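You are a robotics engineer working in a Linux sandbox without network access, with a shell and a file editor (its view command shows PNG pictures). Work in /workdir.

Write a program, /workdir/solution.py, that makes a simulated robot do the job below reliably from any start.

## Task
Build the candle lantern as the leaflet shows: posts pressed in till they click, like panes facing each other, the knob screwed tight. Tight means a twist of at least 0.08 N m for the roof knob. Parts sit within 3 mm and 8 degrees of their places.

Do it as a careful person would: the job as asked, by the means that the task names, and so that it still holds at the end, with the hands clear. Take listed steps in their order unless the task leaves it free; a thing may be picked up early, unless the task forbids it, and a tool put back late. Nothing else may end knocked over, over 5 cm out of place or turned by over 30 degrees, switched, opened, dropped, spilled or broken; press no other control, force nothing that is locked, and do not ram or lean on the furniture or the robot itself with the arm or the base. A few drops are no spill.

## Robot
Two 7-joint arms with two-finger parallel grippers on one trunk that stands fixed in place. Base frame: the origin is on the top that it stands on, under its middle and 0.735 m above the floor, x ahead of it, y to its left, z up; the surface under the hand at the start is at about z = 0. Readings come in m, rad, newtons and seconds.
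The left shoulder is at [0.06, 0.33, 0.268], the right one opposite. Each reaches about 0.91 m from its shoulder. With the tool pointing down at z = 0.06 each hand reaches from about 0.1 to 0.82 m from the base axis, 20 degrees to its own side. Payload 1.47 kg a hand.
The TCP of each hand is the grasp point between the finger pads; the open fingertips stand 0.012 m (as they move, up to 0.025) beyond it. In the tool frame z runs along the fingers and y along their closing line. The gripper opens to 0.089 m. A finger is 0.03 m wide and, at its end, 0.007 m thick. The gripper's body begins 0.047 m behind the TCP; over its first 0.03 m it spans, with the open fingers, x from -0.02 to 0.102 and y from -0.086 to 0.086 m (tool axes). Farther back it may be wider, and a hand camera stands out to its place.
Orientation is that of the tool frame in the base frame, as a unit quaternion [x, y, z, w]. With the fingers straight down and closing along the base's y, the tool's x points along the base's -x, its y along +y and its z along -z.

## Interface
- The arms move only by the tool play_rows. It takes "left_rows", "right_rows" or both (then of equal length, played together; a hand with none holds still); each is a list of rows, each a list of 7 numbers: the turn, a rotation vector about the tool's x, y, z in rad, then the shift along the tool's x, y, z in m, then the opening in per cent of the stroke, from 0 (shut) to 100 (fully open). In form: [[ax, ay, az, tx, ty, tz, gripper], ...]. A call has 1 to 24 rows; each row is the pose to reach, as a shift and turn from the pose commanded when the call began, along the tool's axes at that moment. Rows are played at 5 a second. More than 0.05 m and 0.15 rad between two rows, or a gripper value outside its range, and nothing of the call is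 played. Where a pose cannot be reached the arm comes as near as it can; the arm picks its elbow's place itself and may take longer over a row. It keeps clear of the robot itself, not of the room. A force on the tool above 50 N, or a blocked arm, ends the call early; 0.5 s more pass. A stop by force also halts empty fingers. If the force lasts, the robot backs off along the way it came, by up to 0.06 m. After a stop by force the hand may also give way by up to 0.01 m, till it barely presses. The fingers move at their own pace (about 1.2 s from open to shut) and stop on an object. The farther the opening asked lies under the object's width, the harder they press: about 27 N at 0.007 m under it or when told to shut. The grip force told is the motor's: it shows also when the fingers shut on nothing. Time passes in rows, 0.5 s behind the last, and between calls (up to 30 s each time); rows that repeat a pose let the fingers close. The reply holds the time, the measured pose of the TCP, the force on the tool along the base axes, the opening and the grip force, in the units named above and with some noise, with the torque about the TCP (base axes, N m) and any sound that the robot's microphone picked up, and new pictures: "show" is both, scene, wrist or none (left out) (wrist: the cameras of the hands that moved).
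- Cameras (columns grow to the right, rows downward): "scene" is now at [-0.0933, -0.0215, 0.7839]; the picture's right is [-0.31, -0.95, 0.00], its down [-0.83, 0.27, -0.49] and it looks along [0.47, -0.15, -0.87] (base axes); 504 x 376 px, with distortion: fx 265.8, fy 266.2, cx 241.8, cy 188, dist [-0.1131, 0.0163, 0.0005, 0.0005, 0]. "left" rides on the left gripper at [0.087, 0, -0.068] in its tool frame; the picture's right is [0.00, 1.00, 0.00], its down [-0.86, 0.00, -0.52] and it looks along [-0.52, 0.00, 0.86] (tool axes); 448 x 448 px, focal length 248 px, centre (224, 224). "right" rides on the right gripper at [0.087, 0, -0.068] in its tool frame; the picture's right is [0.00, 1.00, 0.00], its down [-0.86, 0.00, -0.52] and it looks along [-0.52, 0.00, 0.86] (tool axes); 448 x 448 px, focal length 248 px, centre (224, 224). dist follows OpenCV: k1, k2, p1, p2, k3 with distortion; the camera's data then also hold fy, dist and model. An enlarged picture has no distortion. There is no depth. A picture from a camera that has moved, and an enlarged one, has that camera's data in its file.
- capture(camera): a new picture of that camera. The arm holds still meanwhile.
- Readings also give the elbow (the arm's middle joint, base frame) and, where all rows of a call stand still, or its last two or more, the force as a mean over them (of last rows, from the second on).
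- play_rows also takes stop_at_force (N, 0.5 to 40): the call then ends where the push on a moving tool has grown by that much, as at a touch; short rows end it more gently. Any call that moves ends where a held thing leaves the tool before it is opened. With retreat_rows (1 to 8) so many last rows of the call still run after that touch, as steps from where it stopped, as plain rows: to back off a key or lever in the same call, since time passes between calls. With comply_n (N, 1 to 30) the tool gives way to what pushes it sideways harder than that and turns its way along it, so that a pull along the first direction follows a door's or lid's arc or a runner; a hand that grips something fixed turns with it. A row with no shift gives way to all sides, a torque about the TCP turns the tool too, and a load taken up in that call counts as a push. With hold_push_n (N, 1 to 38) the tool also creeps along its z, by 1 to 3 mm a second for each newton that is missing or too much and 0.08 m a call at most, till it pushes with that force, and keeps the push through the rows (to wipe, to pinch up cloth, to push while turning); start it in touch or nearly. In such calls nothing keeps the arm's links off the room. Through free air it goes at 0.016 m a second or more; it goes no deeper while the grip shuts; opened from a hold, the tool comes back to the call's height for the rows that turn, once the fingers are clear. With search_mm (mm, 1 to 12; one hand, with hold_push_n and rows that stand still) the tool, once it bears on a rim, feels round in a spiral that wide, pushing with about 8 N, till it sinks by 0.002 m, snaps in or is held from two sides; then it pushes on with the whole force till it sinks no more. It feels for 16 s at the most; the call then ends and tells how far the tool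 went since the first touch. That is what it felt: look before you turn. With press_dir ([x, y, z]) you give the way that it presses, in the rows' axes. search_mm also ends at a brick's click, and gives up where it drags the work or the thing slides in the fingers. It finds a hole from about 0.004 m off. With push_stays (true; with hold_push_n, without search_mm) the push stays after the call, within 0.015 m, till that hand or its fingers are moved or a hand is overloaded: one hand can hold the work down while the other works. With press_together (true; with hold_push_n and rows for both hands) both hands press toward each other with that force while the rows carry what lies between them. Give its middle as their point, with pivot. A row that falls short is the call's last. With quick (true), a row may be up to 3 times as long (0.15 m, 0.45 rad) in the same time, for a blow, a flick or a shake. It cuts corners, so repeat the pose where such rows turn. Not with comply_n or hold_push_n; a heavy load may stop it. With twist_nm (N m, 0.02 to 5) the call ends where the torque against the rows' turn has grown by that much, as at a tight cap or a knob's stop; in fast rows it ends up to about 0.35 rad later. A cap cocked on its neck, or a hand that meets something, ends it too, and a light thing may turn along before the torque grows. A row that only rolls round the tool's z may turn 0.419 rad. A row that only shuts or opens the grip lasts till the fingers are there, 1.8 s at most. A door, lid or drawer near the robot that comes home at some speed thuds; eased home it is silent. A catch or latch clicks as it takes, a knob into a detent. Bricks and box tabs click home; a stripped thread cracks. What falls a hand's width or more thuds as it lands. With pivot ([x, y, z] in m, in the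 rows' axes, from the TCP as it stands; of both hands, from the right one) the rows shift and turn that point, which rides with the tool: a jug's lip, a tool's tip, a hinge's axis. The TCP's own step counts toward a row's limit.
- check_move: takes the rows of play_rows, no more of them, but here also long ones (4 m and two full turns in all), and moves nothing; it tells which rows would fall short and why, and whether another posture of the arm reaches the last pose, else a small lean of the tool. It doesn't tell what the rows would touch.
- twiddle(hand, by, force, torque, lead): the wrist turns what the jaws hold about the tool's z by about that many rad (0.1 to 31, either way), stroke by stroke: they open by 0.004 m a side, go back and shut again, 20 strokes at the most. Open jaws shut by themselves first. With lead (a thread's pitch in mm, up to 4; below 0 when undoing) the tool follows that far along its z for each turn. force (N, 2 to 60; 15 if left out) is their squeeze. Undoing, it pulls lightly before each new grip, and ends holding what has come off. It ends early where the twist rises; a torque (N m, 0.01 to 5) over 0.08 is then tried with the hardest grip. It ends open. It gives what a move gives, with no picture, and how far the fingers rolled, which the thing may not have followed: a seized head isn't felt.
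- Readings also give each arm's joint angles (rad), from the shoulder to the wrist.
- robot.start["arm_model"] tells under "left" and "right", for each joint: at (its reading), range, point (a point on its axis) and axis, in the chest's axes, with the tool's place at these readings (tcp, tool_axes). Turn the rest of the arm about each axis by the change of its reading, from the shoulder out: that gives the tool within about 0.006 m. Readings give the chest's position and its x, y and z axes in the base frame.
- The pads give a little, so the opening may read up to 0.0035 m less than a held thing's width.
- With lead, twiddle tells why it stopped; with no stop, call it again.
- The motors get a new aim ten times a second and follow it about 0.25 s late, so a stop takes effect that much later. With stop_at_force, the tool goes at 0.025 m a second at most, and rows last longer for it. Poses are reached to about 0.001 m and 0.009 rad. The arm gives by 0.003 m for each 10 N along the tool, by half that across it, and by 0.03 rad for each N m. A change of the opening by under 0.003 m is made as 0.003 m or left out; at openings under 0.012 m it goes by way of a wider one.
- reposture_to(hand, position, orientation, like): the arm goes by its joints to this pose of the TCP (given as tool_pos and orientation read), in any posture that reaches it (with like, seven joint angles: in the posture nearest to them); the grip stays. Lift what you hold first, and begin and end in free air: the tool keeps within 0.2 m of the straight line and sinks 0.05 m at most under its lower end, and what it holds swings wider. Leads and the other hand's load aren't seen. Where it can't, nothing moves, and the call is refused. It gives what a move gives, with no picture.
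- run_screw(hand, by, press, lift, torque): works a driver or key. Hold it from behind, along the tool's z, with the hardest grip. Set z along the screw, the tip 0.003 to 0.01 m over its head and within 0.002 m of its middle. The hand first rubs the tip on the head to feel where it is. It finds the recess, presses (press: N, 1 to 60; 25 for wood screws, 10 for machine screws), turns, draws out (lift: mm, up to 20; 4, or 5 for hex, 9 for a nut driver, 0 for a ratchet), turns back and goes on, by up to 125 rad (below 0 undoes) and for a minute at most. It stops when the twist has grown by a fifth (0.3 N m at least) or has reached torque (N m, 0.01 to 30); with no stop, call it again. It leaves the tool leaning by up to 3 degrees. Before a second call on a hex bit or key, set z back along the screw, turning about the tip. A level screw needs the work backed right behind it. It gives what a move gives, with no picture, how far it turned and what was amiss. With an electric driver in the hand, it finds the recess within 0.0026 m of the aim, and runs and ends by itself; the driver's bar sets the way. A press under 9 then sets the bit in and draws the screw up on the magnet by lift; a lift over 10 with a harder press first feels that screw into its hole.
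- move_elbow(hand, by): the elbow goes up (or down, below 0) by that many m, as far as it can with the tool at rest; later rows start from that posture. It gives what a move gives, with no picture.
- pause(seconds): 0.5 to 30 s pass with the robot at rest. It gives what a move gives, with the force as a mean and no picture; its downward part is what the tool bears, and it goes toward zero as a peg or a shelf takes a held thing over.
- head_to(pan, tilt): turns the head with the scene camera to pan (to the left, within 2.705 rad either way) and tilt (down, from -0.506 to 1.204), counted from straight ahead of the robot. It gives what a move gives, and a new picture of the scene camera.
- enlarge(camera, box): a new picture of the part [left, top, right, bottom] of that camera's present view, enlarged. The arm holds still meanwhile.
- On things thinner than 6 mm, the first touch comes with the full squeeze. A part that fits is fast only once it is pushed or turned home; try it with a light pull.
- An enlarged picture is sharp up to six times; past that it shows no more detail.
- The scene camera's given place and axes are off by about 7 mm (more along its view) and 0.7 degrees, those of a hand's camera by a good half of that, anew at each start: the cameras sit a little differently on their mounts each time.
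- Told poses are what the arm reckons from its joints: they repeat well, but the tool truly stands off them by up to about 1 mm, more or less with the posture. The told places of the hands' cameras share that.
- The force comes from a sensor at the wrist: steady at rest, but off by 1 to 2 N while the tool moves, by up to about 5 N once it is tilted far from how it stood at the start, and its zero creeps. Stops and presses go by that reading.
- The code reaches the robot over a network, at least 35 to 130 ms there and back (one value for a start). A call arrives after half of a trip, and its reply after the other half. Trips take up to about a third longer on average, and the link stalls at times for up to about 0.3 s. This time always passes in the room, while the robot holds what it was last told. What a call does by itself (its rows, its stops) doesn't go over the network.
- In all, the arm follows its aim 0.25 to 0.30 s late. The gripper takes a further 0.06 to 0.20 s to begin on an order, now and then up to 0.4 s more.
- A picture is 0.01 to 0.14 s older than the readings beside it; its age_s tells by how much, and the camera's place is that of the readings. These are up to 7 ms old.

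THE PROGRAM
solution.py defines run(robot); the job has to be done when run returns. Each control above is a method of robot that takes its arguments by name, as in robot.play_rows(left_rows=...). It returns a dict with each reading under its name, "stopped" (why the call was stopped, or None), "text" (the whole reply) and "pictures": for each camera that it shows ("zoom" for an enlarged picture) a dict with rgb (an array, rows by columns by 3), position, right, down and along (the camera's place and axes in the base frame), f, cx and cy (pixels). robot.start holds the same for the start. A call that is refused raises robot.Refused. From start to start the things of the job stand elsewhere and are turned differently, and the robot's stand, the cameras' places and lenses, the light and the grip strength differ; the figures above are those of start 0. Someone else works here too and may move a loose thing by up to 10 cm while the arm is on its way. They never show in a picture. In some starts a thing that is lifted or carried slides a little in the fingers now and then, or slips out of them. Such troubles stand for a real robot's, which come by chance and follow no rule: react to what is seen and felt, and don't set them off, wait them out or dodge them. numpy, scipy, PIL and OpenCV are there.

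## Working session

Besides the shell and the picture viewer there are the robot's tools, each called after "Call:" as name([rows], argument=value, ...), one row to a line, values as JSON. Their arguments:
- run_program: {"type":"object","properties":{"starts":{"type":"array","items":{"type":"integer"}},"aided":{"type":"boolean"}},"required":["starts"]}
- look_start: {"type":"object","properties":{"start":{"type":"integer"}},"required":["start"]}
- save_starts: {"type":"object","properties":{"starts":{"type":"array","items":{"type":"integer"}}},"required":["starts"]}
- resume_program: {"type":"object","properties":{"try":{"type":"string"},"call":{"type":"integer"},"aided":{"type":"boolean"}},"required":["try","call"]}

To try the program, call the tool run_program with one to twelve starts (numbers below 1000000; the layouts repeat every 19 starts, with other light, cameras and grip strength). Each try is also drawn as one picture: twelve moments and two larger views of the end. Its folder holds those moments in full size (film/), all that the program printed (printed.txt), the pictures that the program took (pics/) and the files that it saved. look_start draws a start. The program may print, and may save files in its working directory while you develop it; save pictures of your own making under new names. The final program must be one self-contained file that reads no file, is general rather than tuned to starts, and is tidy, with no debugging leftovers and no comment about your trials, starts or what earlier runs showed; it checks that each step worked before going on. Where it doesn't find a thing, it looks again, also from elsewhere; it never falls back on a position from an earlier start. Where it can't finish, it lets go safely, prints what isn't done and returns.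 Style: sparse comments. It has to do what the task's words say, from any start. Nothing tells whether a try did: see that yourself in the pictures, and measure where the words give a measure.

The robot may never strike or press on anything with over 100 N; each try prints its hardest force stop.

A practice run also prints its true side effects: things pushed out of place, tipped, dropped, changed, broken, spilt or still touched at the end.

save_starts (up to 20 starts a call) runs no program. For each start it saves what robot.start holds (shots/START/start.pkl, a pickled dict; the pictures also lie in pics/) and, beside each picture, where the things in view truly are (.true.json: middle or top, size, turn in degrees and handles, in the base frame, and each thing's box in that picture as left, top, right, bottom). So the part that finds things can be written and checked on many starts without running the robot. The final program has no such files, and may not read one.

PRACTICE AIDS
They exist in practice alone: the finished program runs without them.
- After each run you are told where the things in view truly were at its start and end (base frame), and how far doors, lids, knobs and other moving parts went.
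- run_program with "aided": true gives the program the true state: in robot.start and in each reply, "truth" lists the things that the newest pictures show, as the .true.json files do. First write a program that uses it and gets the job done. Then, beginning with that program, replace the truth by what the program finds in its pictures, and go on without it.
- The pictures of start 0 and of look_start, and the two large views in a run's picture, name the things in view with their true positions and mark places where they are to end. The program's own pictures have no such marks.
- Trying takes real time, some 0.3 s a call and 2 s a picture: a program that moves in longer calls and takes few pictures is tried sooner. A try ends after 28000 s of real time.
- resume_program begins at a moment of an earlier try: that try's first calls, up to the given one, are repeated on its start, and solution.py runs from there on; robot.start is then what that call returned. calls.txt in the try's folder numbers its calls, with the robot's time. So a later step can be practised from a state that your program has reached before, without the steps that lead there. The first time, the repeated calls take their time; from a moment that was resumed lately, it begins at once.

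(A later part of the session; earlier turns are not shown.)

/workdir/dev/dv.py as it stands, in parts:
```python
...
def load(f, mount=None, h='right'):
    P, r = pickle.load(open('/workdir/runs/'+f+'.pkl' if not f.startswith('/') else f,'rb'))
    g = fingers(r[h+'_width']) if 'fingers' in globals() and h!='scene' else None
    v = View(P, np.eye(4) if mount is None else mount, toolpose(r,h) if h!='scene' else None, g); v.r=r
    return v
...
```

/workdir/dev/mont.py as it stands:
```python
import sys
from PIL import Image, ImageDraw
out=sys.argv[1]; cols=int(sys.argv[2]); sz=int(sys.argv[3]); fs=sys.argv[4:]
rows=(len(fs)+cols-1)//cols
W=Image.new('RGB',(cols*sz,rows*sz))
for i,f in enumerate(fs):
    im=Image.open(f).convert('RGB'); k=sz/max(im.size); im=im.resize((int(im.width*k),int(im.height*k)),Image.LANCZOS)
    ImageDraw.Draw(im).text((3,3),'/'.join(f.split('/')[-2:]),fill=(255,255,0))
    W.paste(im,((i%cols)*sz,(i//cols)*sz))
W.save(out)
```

```bash
cd /workdir && cat src/b_parts.py src/c_vision.py dev/dv.py dev/kin.py dev/lib0.py
```

```text
# The kit, in mm; each part's origin is the middle of its underside.
PITCH = 42
BASE_TOP, RING_TOP = 20, 25
TENON, SHOULDER, POST_TOP = 12, 112, 120
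PANE_HALF, PANE_TOP = 37, 99
CANDLE_RADIUS, CANDLE_TOP = 19, 15
ROOF_PLATE, CHIMNEY_FOOT, CHIMNEY_TOP, STUD_TOP = 8, 26, 43, 52
KNOB_RADIUS, KNOB_NECK, KNOB_TOP = 14, 13, 31

BASE = Shape(
    [block((-60, 60), (-60, 60), (0, BASE_TOP), "brown")],
    [e for i, j in CORNERS for e in marking(square(6.8, BASE_TOP, (i * PITCH, j * PITCH)))]
    + marking(circle(23, RING_TOP, sides=48)) + marking(circle(20.3, RING_TOP, sides=48)),
    spacing=3 * MM)
POST = Shape(
    [Solid(square(4, 0) + square(5, 1) + square(5, TENON), "brown"),
     lathe(((3, SHOULDER), (3, SHOULDER + 4), (1.5, POST_TOP)), "brass", 16),
     block((-4.6, 4.6), (-4.6, 4.6), (TENON, SHOULDER), "brown")]
    + [Solid(square(3.45, TENON, at) + square(3.45, SHOULDER - 4, at) + square(2.3, SHOULDER, at), "brown")
       for at in 5.55 * np.array(CORNERS)],
    spacing=3 * MM, bulk=[block((-9, 9), (-9, 9), (0, POST_TOP))])
PANES = {colour: Shape([block((-PANE_HALF, PANE_HALF), (-1.5, 1.5), (0, PANE_TOP), colour)])
         for colour in ("orange", "white")}
CANDLE = Shape([lathe(((CANDLE_RADIUS, 0), (CANDLE_RADIUS, CANDLE_TOP)), "metal", 48)])
ROOF = Shape(
    [block((-60, 60), (-60, 60), (0, ROOF_PLATE), "brown"),
     Solid(square(36, ROOF_PLATE) + square(15, CHIMNEY_FOOT), "brass"),
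     lathe(((14, CHIMNEY_FOOT), (14, CHIMNEY_TOP)), "brass"),
     lathe(((3, CHIMNEY_TOP), (3, STUD_TOP)), "brass", 16)],
    [e for i, j in CORNERS for e in marking(circle(3.7, ROOF_PLATE, (i * PITCH, j * PITCH), 12))],
    spacing=3 * MM)
KNOB = Shape([lathe(((10, 0), (10, KNOB_NECK)), "brown"),
              lathe(((KNOB_RADIUS, KNOB_NECK), (KNOB_RADIUS, 26), (11, 29), (6, 30.5), (1, KNOB_TOP)), "brown")])


# The gripper, in its tool frame.
STROKE = 0.0887
PALM = 0.047
LENS = pose((0.087, 0, -0.068), np.array([[0, 1, 0], [-0.856, 0, -0.517], [-0.517, 0, 0.856]]).T)


def tip_reach(width):
    """How far the fingertips stand beyond the TCP at this opening."""
    return np.sqrt(0.055 ** 2 - (0.0355 - (STROKE - width) / 2) ** 2) - 0.030


@functools.lru_cache(None)
def gripper_shape(millimetres):
    y, z = millimetres / 2, tip_reach(millimetres * MM) / MM
    solids = [Solid(square((22, 50), -47) + square((32, 54), -100) + square((38, 48), -155))]
    for s in (1, -1):
        solids += [block((-15, 15), (s * y, s * (y + 7)), (z - 50, z)),
                   block((-15, 15), (s * y, s * (y + 13)), (z - 50, z - 10)),
                   Solid(square((17, 9), z - 42, (0, s * (y + 8))) + square((17, 12), z - 62, (0, s * (y + 10)))
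                         + square((10, 6), z - 76, (0, s * (y + 38))) + square((10, 6), -75, (0, s * 40)))]
    return Shape(solids, spacing=5 * MM)


def fingers(width):
    return gripper_shape(int(round(np.clip(width, 0, STROKE) / MM)))


# ---------------------------------------------------------------- pictures

class View:
    """A picture with its camera; `mount` is the camera's shared correction, in its own axes."""

    def __init__(self, picture, mount, tool=None, gripper=None):
        self.rgb = np.asarray(picture["rgb"])
        axes = np.array([picture[k] for k in ("right", "down", "along")], float).T
        self.told = pose(picture["position"], Rotation.from_matrix(axes).as_matrix())
        self.mount, self.tool = mount, tool
        self.f = float(picture["f"])
        self.centre = np.array([picture["cx"], picture["cy"]], float) - 0.5
        self.size = np.array(self.rgb.shape[1::-1])
        self.soft = cv2.GaussianBlur(self.rgb.astype(np.float32), (0, 0), 0.7)
        self.covers = [(gripper, tool)] if gripper else []

    @property
    def camera(self):
        return self.told @ self.mount

    def pixel(self, local):
        return local[..., :2] / np.maximum(local[..., 2:], 1e-3) * self.f + self.centre

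    def project(self, points):
        return self.pixel(carry(inverse(self.camera), points))

    def contains(self, pixels, margin=0):
        return ((pixels >= margin) & (pixels <= self.size - 1 - margin)).all(-1)

    def on_level(self, pixels, z):
        camera = self.camera
        rays = np.insert((np.asarray(pixels, float) - self.centre) / self.f, 2, 1, -1) @ camera[:3, :3].T
        return camera[:3, 3] + rays * (z - camera[2, 3]) / np.minimum(rays[..., 2:], -0.05)


def visible_edges(view, shape, T, camera, others):
    eye = carry(inverse(T), camera[:3, 3])
    sight = unit(eye - shape.at)
    facing1, facing2 = (sight * shape.n1).sum(1) > 0, (sight * shape.n2).sum(1) > 0
    local = carry(inverse(camera) @ T, shape.at)
    index = np.flatnonzero(((facing1 != facing2) | (facing1 & shape.crease)) & (local[:, 2] > 0.02)
                           & view.contains(view.pixel(local), 3)
                           & (np.abs((sight * shape.tangent).sum(1)) < 0.985))
    index = index[~blocked(eye, shape.at[index], shape.solids, -0.05 * MM)]
    for other, place in view.covers + list(others):
        to_other = inverse(place) @ T
        points = shape.at[index] + 1.5 * MM * sight[index]
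        index = index[~blocked(carry(to_other, eye), carry(to_other, points), other.solids, 0.4 * MM)]
    return index


def edge_peaks(view, pixels, normals, reach, count=6):
    """The strongest colour steps along each normal: their offsets in pixels and strengths from 0 to 1."""
    steps = np.arange(-reach - 2, reach + 3)
    line = pixels[:, None] + steps[None, :, None] * normals[:, None]
    along = normals[:, None, ::-1] * [1, -1]
    profile = 0
    for side in (-3, -1.5, 0, 1.5, 3):
        grid = (line + side * along).astype(np.float32)
        profile = profile + cv2.remap(view.soft, grid, None, cv2.INTER_LINEAR, borderMode=cv2.BORDER_REPLICATE) / 5
    step = profile[:, 2:] - profile[:, :-2]
    light = step.mean(-1, keepdims=True)
    slope = np.sqrt(light[..., 0] ** 2 + 4 * ((step - light) ** 2).sum(-1))
    before, here, after = slope[:, :-2], slope[:, 1:-1], slope[:, 2:]
    floor = np.maximum(0.05 * (profile[:, 2:-2].mean(-1) + 12), 2.5 * np.percentile(slope, 30))
    strength = np.where((here >= before) & (here > after), here ** 2 / (here ** 2 + floor ** 2), 0)
    offset = steps[2:-2] + np.clip(0.5 * (before - after) / np.minimum(before - 2 * here + after, -1e-3), -1, 1)
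    best = np.argsort(-strength * (1 - 0.3 * np.abs(steps[2:-2]) / reach), axis=1)[:, :count]
    return np.take_along_axis(offset, best, 1), np.take_along_axis(strength, best, 1)


def fit_edges(views, shape, place, sigma, others=(), rounds=3, starts=40):
    """Finds the parameters that lay the shape's edges on the pictures' edges.

    place(x, view) gives the shape's pose and the camera's; x is 0 +- sigma beforehand.
    Returns x and the share of the edges that the pictures bear out.
    """
    sigma = np.array(sigma, float)
    size = len(sigma)
    x, support = np.zeros(size), 0.0
    random = np.random.default_rng(0)
    for spread in [1.0, 0.3, 0.1, 0.05, 0.05][:rounds]:
        rows = []
        for view in views:
            T, camera = place(x * sigma, view)
            index = visible_edges(view, shape, T, camera, others)
            if len(index) == 0:
                continue
            at, M = shape.at[index], inverse(camera) @ T
            pixels = view.pixel(carry(M, at))
            normals = unit(view.pixel(carry(M, at + 1e-4 * shape.tangent[index])) - pixels)[:, ::-1] * [1, -1]
            slopes = []
            for step in 0.01 * np.eye(size):
                T, camera = place((x + step) * sigma, view)
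                slopes.append(((view.pixel(carry(inverse(camera) @ T, at)) - pixels) * normals).sum(1) / 0.01)
            J = np.array(slopes).T
            reach = int(np.clip(2.5 * spread * np.percentile(norm(J), 80), 5, 70))
            blur = np.maximum(0.7, 0.12 * MM * view.f / carry(M, at)[:, 2])
            rows.append((J, blur, *edge_peaks(view, pixels, normals, reach)))
        if sum(len(r[0]) for r in rows) < 4:
            return x * sigma, 0.0
        J, blur, offset, strength = (np.concatenate(r).astype(np.float32) for r in zip(*rows))
        trust = min(1.0, 60 / len(J))
        steps = random.normal(size=(starts if spread > 0.2 else 6, size)) * spread
        steps[0] = 0
        pairs = (J[:, :, None] * J[:, None, :]).reshape(len(J), -1)
        for wide in (0.3, 0.2, 0.14, 0.1, 0.07, 0.04, 0.02, 0.01, 0, 0):
            width = blur + wide * spread * norm(J)
            miss = (offset - (steps.astype(np.float32) @ J.T)[..., None]) / width[:, None]
            match = strength / (1 + miss ** 2 / 2) ** 2
            nearest = match.argmax(-1)
            weight = match.max(-1) * trust / width ** 2
            target = offset[np.arange(len(J)), nearest]
            system = (weight @ pairs).reshape(-1, size, size) + np.eye(size)
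            steps = np.linalg.solve(system, ((weight * target) @ J - x)[..., None])[..., 0]
        score = match.max(-1).sum(1) * trust - ((x + steps) ** 2).sum(1) / 2
        best = score.argmax()
        x, support = x + steps[best], float(match[best].max(-1).mean())
    return x * sigma, support


def refine(views, shape, T, sigma, others=(), **options):
    """The pose near T that the pictures show; sigma is its doubt in mm and degrees."""
    doubt = np.r_[np.array(sigma[:3]) * MM, np.radians(sigma[3:])]
    x, support = fit_edges(views, shape, lambda x, view: (nudged(T, x, shape.middle), view.camera),
                           doubt + 1e-6, others, **options)
    return nudged(T, x, shape.middle), support


"""dev helpers: load the sources and pictures, draw overlays"""
import glob, pickle, os, time
exec(''.join(open(f).read() for f in sorted(glob.glob('/workdir/src/[a-z]_*.py'))))
np.set_printoptions(precision=4, suppress=True, linewidth=170)
def toolpose(r,h): return pose(r[h+'_tool_pos'], Rotation.from_quat(r[h+'_orientation']).as_matrix())
def load(f, mount=None, h='right'):
    P, r = pickle.load(open('/workdir/runs/'+f+'.pkl' if not f.startswith('/') else f,'rb'))
    g = fingers(r[h+'_width']) if 'fingers' in globals() and h!='scene' else None
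    v = View(P, np.eye(4) if mount is None else mount, toolpose(r,h) if h!='scene' else None, g); v.r=r
    return v
def overlay(v, items, others=(), k=2, gamma=0.65, col=(0,255,255)):
    im = cv2.resize((255*(v.rgb/255.)**gamma).astype(np.uint8), None, fx=k, fy=k, interpolation=cv2.INTER_CUBIC).copy()
    for shape,T in items:
        idx = visible_edges(v, shape, T, v.camera, others)
        for u in v.project(carry(T, shape.at[idx])):
            cv2.circle(im, tuple(np.round(((u+.5)*k-.5)*8).astype(int)), 8, col, -1, cv2.LINE_AA, 3)
    return im
def save(ims, name='a', cols=2):
    H=max(i.shape[0] for i in ims); W=max(i.shape[1] for i in ims); rows=(len(ims)+cols-1)//cols
    o=np.zeros((rows*H,cols*W,3),np.uint8)
    for n,i in enumerate(ims): o[n//cols*H:n//cols*H+i.shape[0], n%cols*W:n%cols*W+i.shape[1]]=i
    cv2.imwrite(f'/workdir/v/{name}.png', o[...,::-1])
def show(T): return 'p %s rv %s' % (np.round(T[:3,3]*1000,2), np.round(np.degrees(rotvec(T[:3,:3])),2))
import numpy as np, pickle
from scipy.spatial.transform import Rotation as Rot
from scipy.optimize import least_squares
from lib0 import down
S=pickle.load(open('/workdir/shots/0/start.pkl','rb'))
def fk(h,q,full=False):
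    m=S['arm_model'][h]; R=np.eye(3); t=np.zeros(3); pts=[]
    for a,p,d in zip(m['axis'],m['point'],np.array(q)-m['at']):
        pts.append(R@p+t+[0,0,0.268])
        a=np.array(a); r=Rot.from_rotvec(a/np.linalg.norm(a)*d).as_matrix()
        t=R@(np.array(p)-r@p)+t; R=R@r
    o=(R@m['tcp']+t+[0,0,0.268], R@np.array(m['tool_axes']).T)
    return o+(pts,) if full else o
def ik(h,p,R,q0):
    rg=np.array(S['arm_model'][h]['range'])
    def f(q):
        a,b=fk(h,q); return np.r_[a-p,0.3*Rot.from_matrix(b@R.T).as_rotvec(),1e-4*(q-q0)]
    r=least_squares(f,np.clip(q0,rg[:,0]+.01,rg[:,1]-.01),bounds=(rg[:,0],rg[:,1]))
    return r.x,np.linalg.norm(r.fun[:6])
if __name__=='__main__':
    print(fk('right',[0.372, 0.665, -0.166, 0.991, 0.546, 1.401, 1.745]))
    print(fk('left',[0.955, -1.445, -0.386, 2.475, -0.438, 2.059, -2.454]))
    print(np.array(fk('right',[0,0,0,0,0,0,0],True)[2]),fk('right',[0]*7))
    print(np.array(fk('left',[0,0,0,0,0,0,0],True)[2]),fk('left',[0]*7))
    for z in (0.02,0.1,0.15,0.2,0.25,0.3,0.35):
        for r in np.arange(0.9,0.5,-0.005):
            q,e=ik('right',np.array([0.06+r,-0.33,z]),down(-1),np.array([0,0.8,0,1.2,0,1.0,-2]))
            if e<5e-4: print(z,r,q); break
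import numpy as np, cv2, pickle
from scipy.spatial.transform import Rotation as Rot
np.set_printoptions(precision=4, suppress=True, linewidth=160)
STROKE = 0.0887

def down(yaw=0.0, pitch=0.0, roll=0.0):
    """yaw 0: camera on the robot's side, closing along y."""
    return Rot.from_euler('z', yaw).as_matrix() @ Rot.from_euler('y', pitch).as_matrix() @ Rot.from_euler('x', roll).as_matrix() @ np.diag([-1.0, 1.0, -1.0])

class Bot:
    def __init__(s, robot):
        s.r = robot; s.last = robot.start
        s.grip = {h: min(100, robot.start[h + '_width'] / STROKE * 100) for h in ('left', 'right')}
        s.n = 0
    def pos(s, h): return np.array(s.last[h + '_tool_pos'])
    def rot(s, h): return Rot.from_quat(s.last[h + '_orientation']).as_matrix()
    def call(s, name, **k):
        r = getattr(s.r, name)(**k)
        if 'left_tool_pos' in r: s.last = r
        return r
    def rows(s, h, p, R, g=None, step=0.04, astep=0.13, n=None):
        p0, R0 = s.pos(h), s.rot(h)
        d = R0.T @ (np.array(p) - p0); w = Rot.from_matrix(R0.T @ R).as_rotvec()
        if n is None: n = int(max(1, np.ceil(np.linalg.norm(d) / step), np.ceil(np.linalg.norm(w) / astep)))
        g = s.grip[h] if g is None else g
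        return [[*(w * i / n), *(d * i / n), g] for i in range(1, n + 1)]
    def go(s, h, p=None, R=None, g=None, step=0.04, show=None, **k):
        p = s.pos(h) if p is None else np.array(p, float); R = s.rot(h) if R is None else R
        while True:
            rows = s.rows(h, p, R, g, step)
            kw = dict(k)
            if show and len(rows) <= 24: kw['show'] = show
            r = s.call('play_rows', **{h + '_rows': [list(map(float, x)) for x in rows[:24]]}, **kw)
            if g is not None: s.grip[h] = g
            if len(rows) <= 24 or r['stopped']: break
        if r['stopped'] and 'changed by as much' not in r['stopped']: print('STOP', r['stopped'])
        if 'out of reach' in r['text']: s.brief(h, 'REACH')
        return r
    def rel(s, h, rows, **k):
        r = s.call('play_rows', **{h + '_rows': [list(map(float, x)) for x in rows]}, **k)
        s.grip[h] = rows[-1][6]
        return r
    def setgrip(s, h, g):
        return s.rel(h, [[0, 0, 0, 0, 0, 0, g]])
    def brief(s, h, tag=''):
        r = s.last
        extra = [l for l in r['text'].split('\n') if not l.startswith(('left_', 'right_', 'chest', 'head', 'time', 'pictures')) and 'joints allow' not in l]
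        extra = [l[:22] if 'changed by as much' in l else l for l in extra]
        print(tag, 't=%.1f' % r['time'], h, s.pos(h), 'F', r[h + '_contact_force'], 'M', r[h + '_moment'], 'w', r[h + '_width'], r[h + '_grasp_force'], extra)
    def snap(s, cam, tag, box=None):
        r = s.call('enlarge', camera=cam, box=box) if box else s.call('capture', camera=cam)
        P = r['pictures']['zoom' if box else cam]
        pickle.dump((P, {k: v for k, v in s.last.items() if k != 'pictures'}), open(tag + '.pkl', 'wb'))
        cv2.imwrite(tag + '.png', P['rgb'][..., ::-1])
        return P
    def still(s, h, n=2, **k):
        return s.rel(h, [[0, 0, 0, 0, 0, 0, s.grip[h]]] * n, **k)
    def fine(s, h, p, R, g=None, **k):
        s.go(h, p, R, g, **k); s.still(h, 1)
        return s.go(h, p, R, g)
def px(P, X):
    d = np.array(X) - P['position']
    return np.array([d @ P['right'], d @ P['down']]) / (d @ P['along']) * P['f'] + [P['cx'], P['cy']]
def zoom(b, h, tag, X, half):
    p, R = b.pos(h), b.rot(h)
    P = dict(position=p + R @ [0.087, 0, -0.068], right=R @ [0, 1, 0], down=R @ [-0.856, 0, -0.517], along=R @ [-0.517, 0, 0.856], f=248.2, cx=224, cy=224)
    u = np.clip(px(P, X), half, 448 - half)
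    return b.snap(h, tag, [int(u[0] - half), int(u[1] - half), int(u[0] - half) + 2 * half, int(u[1] - half) + 2 * half])
def pct(w): return float(np.clip(w / STROKE * 100, 0, 100))
def quat(R): return [float(x) for x in Rot.from_matrix(R).as_quat()]
def view_from(X, yaw, dist, pitch=0.0):
    R = down(yaw, pitch)
    return np.array(X) - R @ (np.array([0.087, 0, -0.068]) + dist * np.array([-0.517, 0, 0.856])), R
```

```bash
cd /workdir && cat dev/e3.py dev/e4.py dev/e6.py dev/e7.py; python3 -c "
import json
d=json.load(open('shots/13/pics/000_scene.true.json')) if __import__('os').path.exists('shots/13/pics/000_scene.true.json') else None
print(json.dumps(d)[:3500])
"; ls shots/13 shots/13/pics
```

```text
def run(robot):
    b = Bot(robot); h = 'right'
    B = np.array([0.46, -0.03, 0.029])
    b.go('left', [0.25, 0.38, 0.3])
    k = 0
    for yaw, dist, pitch in ((0, 0.25, 0), (-1.57, 0.25, 0), (-3.14, 0.25, 0), (-4.7, 0.25, 0), (-3.14, 0.3, 0.5), (-1.57, 0.3, 0.5), (0, 0.27, 0.5), (0, 0.3, -0.3)):
        p, R = view_from(B, yaw, dist, pitch)
        if abs(yaw + 3.14) < .01 and pitch > 0: b.go(h, R=down(-3.9))
        b.go(h, p, R); b.still(h); b.brief(h, 'cal')
        zoom(b, h, 'cal%d' % k, B, 90); k += 1
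    # candle
    C = np.array([0.207, 0.115, 0.009]); R = down(-np.pi/2)
    b.go(h, [0.4, 0, 0.25], down(-1.0))
    b.go(h, C + [0, 0, 0.2], R, pct(0.06)); b.fine(h, C + [0, 0, 0.1], R); zoom(b, h, 'candle0', C, 50)
    b.fine(h, C + [0, 0, 0.031], R); b.brief(h, 'at candle')
    b.snap('scene', 's_candle', [160, 170, 280, 290])
    b.setgrip(h, pct(0.034)); b.still(h); b.brief(h, 'grip')
    b.go(h, C + [0, 0, 0.2], R); b.still(h); b.brief(h, 'lift'); b.snap(h, 'candle1'); zoom(b, h, 'candle2', b.pos(h) - [0, 0, 0.025], 75)
    b.go(h, B + [0, 0, 0.18], R); b.fine(h, B + [0, 0, 0.045], R); zoom(b, h, 'candle3', b.pos(h) - [0, 0, 0.03], 90)
    b.go(h, B + [0, 0, 0.02], R, step=0.003, stop_at_force=5); b.brief(h, 'candle down')
    b.setgrip(h, pct(0.055)); b.brief(h, 'open'); b.go(h, B + [0, 0, 0.1], R); b.still(h); zoom(b, h, 'candle4', B, 90)
    R = down(0)
    b.go(h, B + [0, 0, 0.2], R)
    for i, (sx, sy) in enumerate(((1, 1), (1, -1), (-1, 1), (-1, -1))):
        Q = np.array([0.34 - 0.06 * i, 0.055, 0.123])
        b.go(h, Q + [0, 0, 0.11], R, pct(0.045)); b.fine(h, Q + [0, 0, 0.05], R); zoom(b, h, 'post%d_0' % i, Q - [0, 0, 0.05], 100)
        b.fine(h, Q + [0, 0, -0.005], R)
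        b.setgrip(h, 0); b.still(h); b.brief(h, 'grip post')
        b.go(h, Q + [0, 0, 0.02], R, step=0.01); b.brief(h, 'lift'); b.go(h, Q + [0, 0, 0.135], R); b.still(h)
        S = B + [0.042 * sx, 0.042 * sy, 0]
        if i == 0:
            b.snap(h, 'held'); zoom(b, h, 'held_tip', b.pos(h) - [0, 0, 0.1], 38)
            b.go('left', [0.36, 0.28, 0.2], down(-np.pi/2, -0.5)); b.still('left')
            b.snap('left', 'lheld'); zoom(b, 'left', 'lheld_tip', b.pos(h) - [0, 0, 0.095], 38); zoom(b, 'left', 'lheld_top', b.pos(h), 60)
            b.go('left', [0.25, 0.38, 0.3], down(0))
        b.go(h, [S[0], S[1], 0.258], R); b.fine(h, S + [0, 0, 0.115], R); b.still(h); b.brief(h, 'above')
        zoom(b, h, 'post%d_1' % i, S, 38); b.snap(h, 'post%d_2' % i)
        b.go(h, S + [0, 0, 0.085], R, step=0.002, stop_at_force=5); b.brief(h, 'touch')
        if i == 0:
            for j in range(10):
                b.rel(h, [[0, 0, 0, 0, 0, 0.0015, 0]] * 3); b.brief(h, 'push')
                if b.last[h + '_contact_force'][2] > 36: break
        else:
            b.still(h, 10, hold_push_n=30); b.brief(h, 'press')
            b.still(h, 10, hold_push_n=38); b.brief(h, 'press')
        b.rel(h, [[0, 0, 0, 0, 0, -0.008, 0]] * 2); b.brief(h, 'relief')
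        b.setgrip(h, pct(0.045)); b.go(h, S + [0, 0, 0.16], R); b.still(h); zoom(b, h, 'post%d_3' % i, S + [0, 0, 0.05], 100)
        b.go(h, S + [0, 0, 0.2], R)
    b.snap('scene', 'end', [200, 120, 320, 240])
def run(robot):
    b = Bot(robot); h = 'right'
    B = np.array([0.461, -0.029, 0.029])
    # gripper shape
    b.go(h, [0.35, -0.12, 0.3], down(0), 100); b.still(h)
    b.go('left', [0.35, 0.17, 0.42], down(-np.pi/2, -1.0)); b.still('left'); b.snap('left', 'g0')
    b.go(h, [0.35, -0.12, 0.3], down(-np.pi/2), 100); b.still(h); b.snap('left', 'g1')
    b.setgrip(h, 20); b.snap('left', 'g2')
    b.go('left', [0.3, 0.3, 0.33], down(0))
    jobs = (((0.62, -0.092), 0, -0.042, 0, 0), ((0.735, 0.038), 0, 0.042, 0, -0.5), ((0.62, 0.038), 0.042, 0, -np.pi/2, 0), ((0.735, -0.092), -0.042, 0, -np.pi/2, -0.3))
    for i, ((x, y), dx, dy, yaw, pitch) in enumerate(jobs):
        Q = np.array([x, y, 0.108]); R = down(0, pitch)
        if i == 0:
            b.go(h, [0.6, -0.12, 0.25], down(-1)); b.go(h, [0.62, -0.06, 0.2], down(-np.pi/2)); b.still(h); zoom(b, h, 'pane_face', Q - [0, 0, 0.05], 80)
        b.go(h, [x - 0.06, y, 0.25], R, pct(0.03))
        b.fine(h, Q + [0, 0, 0.04], R); b.snap(h, 'pane%d_0' % i)
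        b.fine(h, Q + [0, 0, -0.002], R); b.setgrip(h, 0); b.still(h); b.brief(h, 'grip pane')
        b.go(h, Q + [0, 0, 0.03], R, step=0.01); b.brief(h, 'lift')
        b.go(h, [x - 0.03, y, 0.255], R); b.still(h); b.snap(h, 'pane%d_1' % i)
        if i == 0:
            b.go('left', [0.52, 0.14, 0.27], down(-np.pi/2 + 0.3, -0.7)); b.still('left')
            zoom(b, 'left', 'lpane', b.pos(h) - [0, 0, 0.05], 70); zoom(b, 'left', 'lpane2', b.pos(h) - [0.035, 0, 0.09], 38)
            b.go('left', [0.3, 0.3, 0.33], down(0))
        R = down(yaw, pitch); S = B + [dx, dy, 0.097]
        b.go(h, S + [0, 0, 0.125], R); b.fine(h, S + [0, 0, 0.112], R); b.still(h); b.brief(h, 'above'); b.snap(h, 'pane%d_2' % i)
        zoom(b, h, 'pane%d_3' % i, S + down(yaw) @ [0.04, 0, -0.005], 38)
        r = b.go(h, S + [0, 0, 0.08], R, step=0.002, stop_at_force=4); b.brief(h, 'enter')
        if r['stopped']:
            b.still(h, 10, hold_push_n=8, search_mm=4, press_dir=[float(v) for v in R.T @ [0, 0, -1]]); b.brief(h, 'search')
        b.go(h, S + [0, 0, -0.005], R, step=0.005, stop_at_force=8); b.brief(h, 'down')
        b.setgrip(h, pct(0.025)); b.go(h, S + [0, 0, 0.06], R); b.still(h); b.snap(h, 'pane%d_4' % i)
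        b.go(h, S + [0, 0, 0.12], R)
    # roof
    Q = np.array([0.2, -0.08, 0.009]); R = down(-np.pi/2)
    b.go(h, Q + [0, 0, 0.22], R, pct(0.05)); b.fine(h, Q + [0, 0, 0.1], R); zoom(b, h, 'roof0', Q, 130)
    b.fine(h, Q + [0, 0, 0.053], R); b.brief(h, 'at roof'); b.setgrip(h, 0); b.still(h); b.brief(h, 'grip roof')
    b.go(h, Q + [0, 0, 0.2], R); b.still(h); b.snap(h, 'roof1')
    b.go('left', [0.3, 0.14, 0.25], down(-np.pi/2 - 0.3, -0.9)); b.still('left'); zoom(b, 'left', 'lroof', b.pos(h) - [0, 0, 0.04], 60)
    b.go('left', [0.3, 0.3, 0.33], down(0))
    S = B + [0, 0, 0.153]
    b.go(h, S + [0, 0, 0.03], R); b.fine(h, S + [0, 0, 0.012], R); b.still(h); b.snap(h, 'roof2'); zoom(b, h, 'roof3', B + [0.042, 0.042, 0.11], 38)
    b.go(h, S + [0, 0, -0.005], R, step=0.002, stop_at_force=8); b.brief(h, 'roof down')
    b.setgrip(h, pct(0.05)); b.go(h, S + [0, 0, 0.07], R); b.still(h); b.snap(h, 'roof4'); zoom(b, h, 'roof5', B + [0, 0, 0.11], 110)
    # knob
    Q = np.array([0.359, 0.186, 0.0])
    b.go(h, Q + [0, 0, 0.25], R); b.fine(h, Q + [0, 0, 0.1], R); zoom(b, h, 'knob0', Q + [0, 0, 0.015], 40)
    b.fine(h, Q + [0, 0, 0.036], R); b.setgrip(h, 0); b.still(h); b.brief(h, 'grip knob')
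    b.go(h, Q + [0, 0, 0.24], R); b.still(h); b.snap(h, 'knob1'); zoom(b, h, 'knob2', b.pos(h) - [0, 0, 0.02], 60)
    b.go(h, [0.35, 0.05, 0.3], R)
    b.go('left', [0.4, 0.25, 0.27], down(-np.pi/2 - 0.4, -1.3)); b.still('left'); zoom(b, 'left', 'lknob', b.pos(h) - [0, 0, 0.03], 38)
    b.go('left', [0.3, 0.3, 0.33], down(0))
    S = B + [0, 0, 0.152 + 0.036]
    b.go(h, S + [0, 0, 0.03], R); b.fine(h, S + [0, 0, 0.005], R); b.still(h); zoom(b, h, 'knob3', b.pos(h) - [0, 0, 0.035], 60)
    b.go(h, S + [0, 0, -0.012], R, step=0.002, stop_at_force=4); b.brief(h, 'knob down')
    b.still(h, 5, hold_push_n=4); b.brief(h, 'knob press')
def run(robot):
    b = Bot(robot); h = 'right'
    T0 = robot.start['truth']
    T0 = T0['things'] if isinstance(T0, dict) else T0
    def truth(name, near):
        r = b.call('capture', camera=h)
        T = r['truth']; T = T['things'] if isinstance(T, dict) else T
        c = [t for t in T if name in t['name']]
        if not c or min(np.linalg.norm(np.array(t['centre']) - near) for t in c) > 0.05:
            r = b.call('capture', camera='scene'); T = r['truth']; T = T['things'] if isinstance(T, dict) else T
            c += [t for t in T if name in t['name']]
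        if not c: print('   not seen', name); return None
        return min(c, key=lambda t: np.linalg.norm(np.array(t['centre']) - near))
    def fetch(name, c0, dz, R, w, shut):
        c = np.array(c0)
        b.go(h, [b.pos(h)[0], b.pos(h)[1], 0.25])
        b.go(h, [min(c[0], 0.68), c[1], 0.25], R, pct(w))
        for k in range(3):
            b.go(h, c + [0, 0, dz + 0.06], R)
            t = truth(name, c)
            if t is None: return None
            if np.linalg.norm(np.array(t['centre']) - c) > 0.003: print('!! MOVED(a)', name, c, t['centre'], t['yaw'], t['tilt']); c = np.array(t['centre']); b.go(h, b.pos(h) + [0, 0, 0.08]); b.go(h, [c[0], c[1], b.pos(h)[2]]); continue
            b.go(h, c + [0, 0, dz], R, stop_at_force=10)
            t = truth(name, c)
            if t is None: return None
            if np.linalg.norm(np.array(t['centre']) - c) > 0.003: print('!! MOVED(b)', name, c, t['centre'], t['yaw'], t['tilt']); c = np.array(t['centre']); b.go(h, b.pos(h) + [0, 0, 0.14]); b.go(h, [c[0], c[1], b.pos(h)[2]]); continue
            break
        b.setgrip(h, pct(shut)); off = b.rot(h).T @ (c - b.pos(h))
        b.go(h, b.pos(h) + [0, 0, 0.03], step=0.015)
        r = b.go(h, [min(c[0], 0.68), c[1], 0.255], R)
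        return off
    def check(name, off, tag):
        e = b.pos(h) + b.rot(h) @ off; t = truth(name, e)
        if t is None: b.brief(h, '!! LOST ' + name); return None
        d = b.rot(h).T @ (np.array(t['centre']) - e)
        if np.linalg.norm(d) > 0.0022 or t['tilt'] > 1: b.brief(h, '!! SLIP %s %s %s c %s yaw %s tilt %s' % (name, tag, d * 1000, t['centre'], t['yaw'], t['tilt']))
        return off + d if np.linalg.norm(d) < 0.03 else None
    def carry(name, off, C, R, dz, w, press=False):
        if off is None: return
        off = check(name, off, 'lifted')
        if off is None: b.setgrip(h, pct(w)); return
        b.go(h, [*(C - R @ off)[:2], 0.255], R)
        b.go(h, C - R @ off + [0, 0, dz], R)
        o2 = check(name, off, 'above')
        if o2 is None: b.setgrip(h, pct(w)); return
        if np.linalg.norm(o2 - off) > 0.002: off = o2
        b.go(h, C - R @ off + [0, 0, dz], R)
        b.go(h, C - R @ off - [0, 0, 0.004], R, step=0.005, stop_at_force=6)
        if press:
            for f in (14, 20, 26, 32, 38):
                r = b.still(h, 5, hold_push_n=f)
                if 'snap' in r['text']: print('   snap at', f, r[h + '_contact_force']); break
            b.rel(h, [[0, 0, 0, 0, 0, -f / 2400, 0]])
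        b.setgrip(h, pct(w)); b.go(h, b.pos(h) + [0, 0, 0.06])
        t = truth(name, C)
        if t is None or np.linalg.norm(np.array(t['centre']) - C) > 0.003: print('!! NOT SEATED', name, t and (t['centre'], t['yaw'], t['tilt']))
    get = lambda n: sorted([np.array(t['centre']) for t in T0 if n in t['name']], key=lambda c: -c[0])
    B = get('base')[0] * [1, 1, 0]
    b.go('left', [0.27, 0.42, 0.33])
    R = down(-np.pi / 2)
    carry('candle', fetch('candle', get('candle')[0], 0.022, R, 0.06, 0.034), B + [0, 0, 0.038], R, 0.015, 0.055)
    for c, (sx, sy) in zip(get('post'), ((1, 1), (1, -1), (-1, 1), (-1, -1))):
        carry('post', fetch('post', c, 0.017, down(), 0.04, 0), B + [0.042 * sx, 0.042 * sy, 0.077], down(), 0.02, 0.04, True)
    for name, yaw in (('orange', 0), ('white', -np.pi / 2)):
        for c, sg in zip(get(name), (1, -1)):
            pitch = -0.5 if c[0] > 0.7 else 0
            carry(name, fetch(name, c, 0.047, down(0, pitch), 0.03, 0), B + ([0, 0.042 * sg, 0.079] if yaw == 0 else [0.042 * sg, 0, 0.079]), down(yaw, pitch), 0.112, 0.025)
    carry('lantern roof', fetch('lantern roof', get('lantern roof')[0], 0.027, R, 0.05, 0), B + [0, 0, 0.155], R, 0.014, 0.05)
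    carry('knob', fetch('knob', get('knob')[0], 0.02, R, 0.05, 0), B + [0, 0, 0.193], R, 0.012, 0.05)
def run(robot):
    b = Bot(robot); h = 'right'
    b.go('left', [0.27, 0.45, 0.33])
    def shots(name, X, half, L):
        for k, (yaw, dist, pitch) in enumerate(L):
            p, R = view_from(X, yaw, dist, pitch)
            b.go(h, [*b.pos(h)[:2], max(0.2, b.pos(h)[2])])
            cur = np.arctan2(-b.rot(h)[0, 1], b.rot(h)[1, 1]); cur = cur - 2 * np.pi if cur > 0.5 else cur
            if abs(cur - yaw) > 2.5: b.go(h, [0.4, -0.05, 0.25], down((cur + yaw) / 2))
            b.go(h, [p[0], p[1], max(0.2, p[2])], R); b.go(h, p, R); b.still(h)
            zoom(b, h, '%s%d' % (name, k), X, half)
            if name in ('post', 'pane'): zoom(b, h, '%sb%d' % (name, k), np.array(X) - [0, 0, 0.06], 80)
    shots('roof', [0.2, -0.08, 0.035], 80, [(-1.2, 0.25, 0), (-2.2, 0.25, 0.4), (-3.3, 0.25, -0.4), (-4.2, 0.25, 0)])
    shots('knob', [0.359, 0.186, 0.015], 38, [(-4.2, 0.17, 0.1), (-3.3, 0.17, -0.4), (-2.2, 0.17, 0.4), (-1.2, 0.17, -0.4), (-1.6, 0.17, -0.6)])
    shots('candle', [0.207, 0.115, 0.02], 38, [(-1.6, 0.22, -0.5), (-1.6, 0.26, 0.5), (-2.8, 0.26, 0), (-0.5, 0.26, 0)])
    shots('post', [0.34, 0.055, 0.12], 38, [(-0.5, 0.17, 0), (-1.6, 0.17, 0.5), (-1.6, 0.17, -0.4), (-3.0, 0.17, -0.3), (-4.0, 0.17, 0)])
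    shots('pane', [0.62, -0.092, 0.108], 60, [(-4.5, 0.17, 0), (-1.6, 0.17, 0), (-0.8, 0.17, -0.2), (0, 0.17, 0)])
    for k, (p, R) in enumerate((([0.45, 0.15, 0.33], down(0, -0.3)), ([0.55, 0.0, 0.33], down(0.45, -0.3)), ([0.3, 0.0, 0.35], down(-1.57, 0.5)), ([0.6, -0.05, 0.3], down(-1.57, 0.3)))):
        b.go(h, p, R); b.still(h); b.snap(h, 'wide%d' % k)
    b.go(h, [0.3, -0.35, 0.35], down(-0.5)); b.snap('scene', 'scene0'); b.snap('scene', 'scene1', [130, 40, 330, 300])
    print(b.call('check_move', right_rows=[[0, 0, 0, -0.3, 0, 0, 100], [0, 0, 0, -0.6, 0.2, 0, 100]]))
{"time_s": 0.0, "things": [{"name": "red candle", "centre": [0.288, 0.138, 0.015], "size": [0.038, 0.038, 0.017], "yaw": 77.0, "tilt": 23, "foot_top_z": [-0.002, 0.031], "box": [214, 197, 227, 210]}, {"name": "orange lantern pane", "centre": [0.62, -0.092, 0.059], "size": [0.074, 0.003, 0.099], "yaw": 0.0, "tilt": 2, "foot_top_z": [0.009, 0.108], "box": [295, 115, 303, 145]}, {"name": "orange lantern pane", "centre": [0.735, 0.038, 0.059], "size": [0.074, 0.003, 0.099], "yaw": 0.0, "tilt": 2, "foot_top_z": [0.009, 0.108]}, {"name": "white lantern pane", "centre": [0.735, -0.092, 0.059], "size": [0.074, 0.003, 0.099], "yaw": 0.0, "tilt": 2, "foot_top_z": [0.009, 0.108]}, {"name": "white lantern pane", "centre": [0.62, 0.038, 0.059], "size": [0.074, 0.003, 0.099], "yaw": 0.0, "tilt": 2, "foot_top_z": [0.009, 0.108]}, {"name": "lantern roof", "centre": [0.2, -0.08, 0.035], "size": [0.12, 0.12, 0.052], "yaw": 0.0, "tilt": 0, "foot_top_z": [0.009, 0.061], "box": [263, 219, 307, 262]}, {"name": "lantern post", "centre": [0.16, 0.055, 0.071], "size": [0.018, 0.018, 0.12], "yaw": 0.0, "tilt": 0, "foot_top_z": [0.011, 0.131], "box": [236, 229, 244, 247]}, {"name": "lantern post", "centre": [0.22, 0.055, 0.071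], "size": [0.018, 0.018, 0.12], "yaw": 0.0, "tilt": 0, "foot_top_z": [0.011, 0.131], "box": [240, 209, 247, 229]}, {"name": "lantern post", "centre": [0.28, 0.055, 0.071], "size": [0.018, 0.018, 0.12], "yaw": 0.0, "tilt": 0, "foot_top_z": [0.011, 0.131], "box": [243, 190, 250, 211]}, {"name": "lantern post", "centre": [0.34, 0.055, 0.071], "size": [0.018, 0.018, 0.12], "yaw": 0.0, "tilt": 0, "foot_top_z": [0.011, 0.131], "box": [246, 173, 253, 195]}, {"name": "roof knob", "centre": [0.565, 0.212, 0.013], "size": [0.028, 0.028, 0.031], "yaw": -35.0, "tilt": 72, "foot_top_z": [-0.011, 0.037], "box": [211, 134, 220, 141]}, {"name": "lantern base", "centre": [0.46, -0.03, 0.022], "size": [0.12, 0.12, 0.025], "yaw": 0.0, "tilt": 0, "foot_top_z": [0.009, 0.034], "box": [258, 150, 296, 185]}, {"name": "green work board", "centre": [0.46, -0.02, 0.014], "size": [0.74, 0.3, 0.027], "yaw": 0.0, "tilt": 0, "foot_top_z": [0.0, 0.027], "box": [210, 95, 316, 281]}]}
shots/13:
pics
start.pkl

shots/13/pics:
000_left.json
000_left.png
000_left.true.json
000_right.json
000_right.png
000_right.true.json
000_scene.json
000_scene.png
000_scene.true.json
```

View /workdir/start0/pics/000_scene.png

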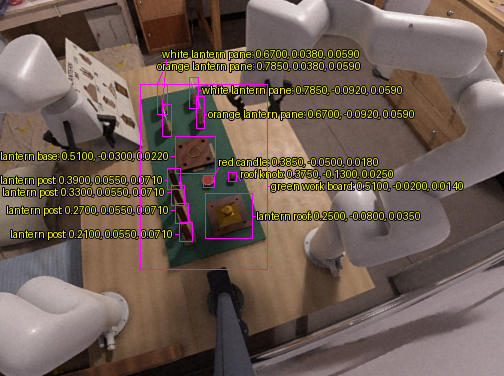

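```bash
cd /workdir && python3 dev/mont.py v/a.png 3 600 runs/009_start1/wide0.png runs/009_start1/wide1.png runs/009_start1/wide2.png runs/009_start1/wide3.png runs/009_start1/scene0.png runs/009_start1/scene1.png; python3 dev/mont.py v/b.png 4 460 runs/009_start1/roof[0-3].png runs/009_start1/knob[0-3].png runs/009_start1/candle[0-3].png runs/009_start1/postb[0-3].png
```

```text
(no output)
```

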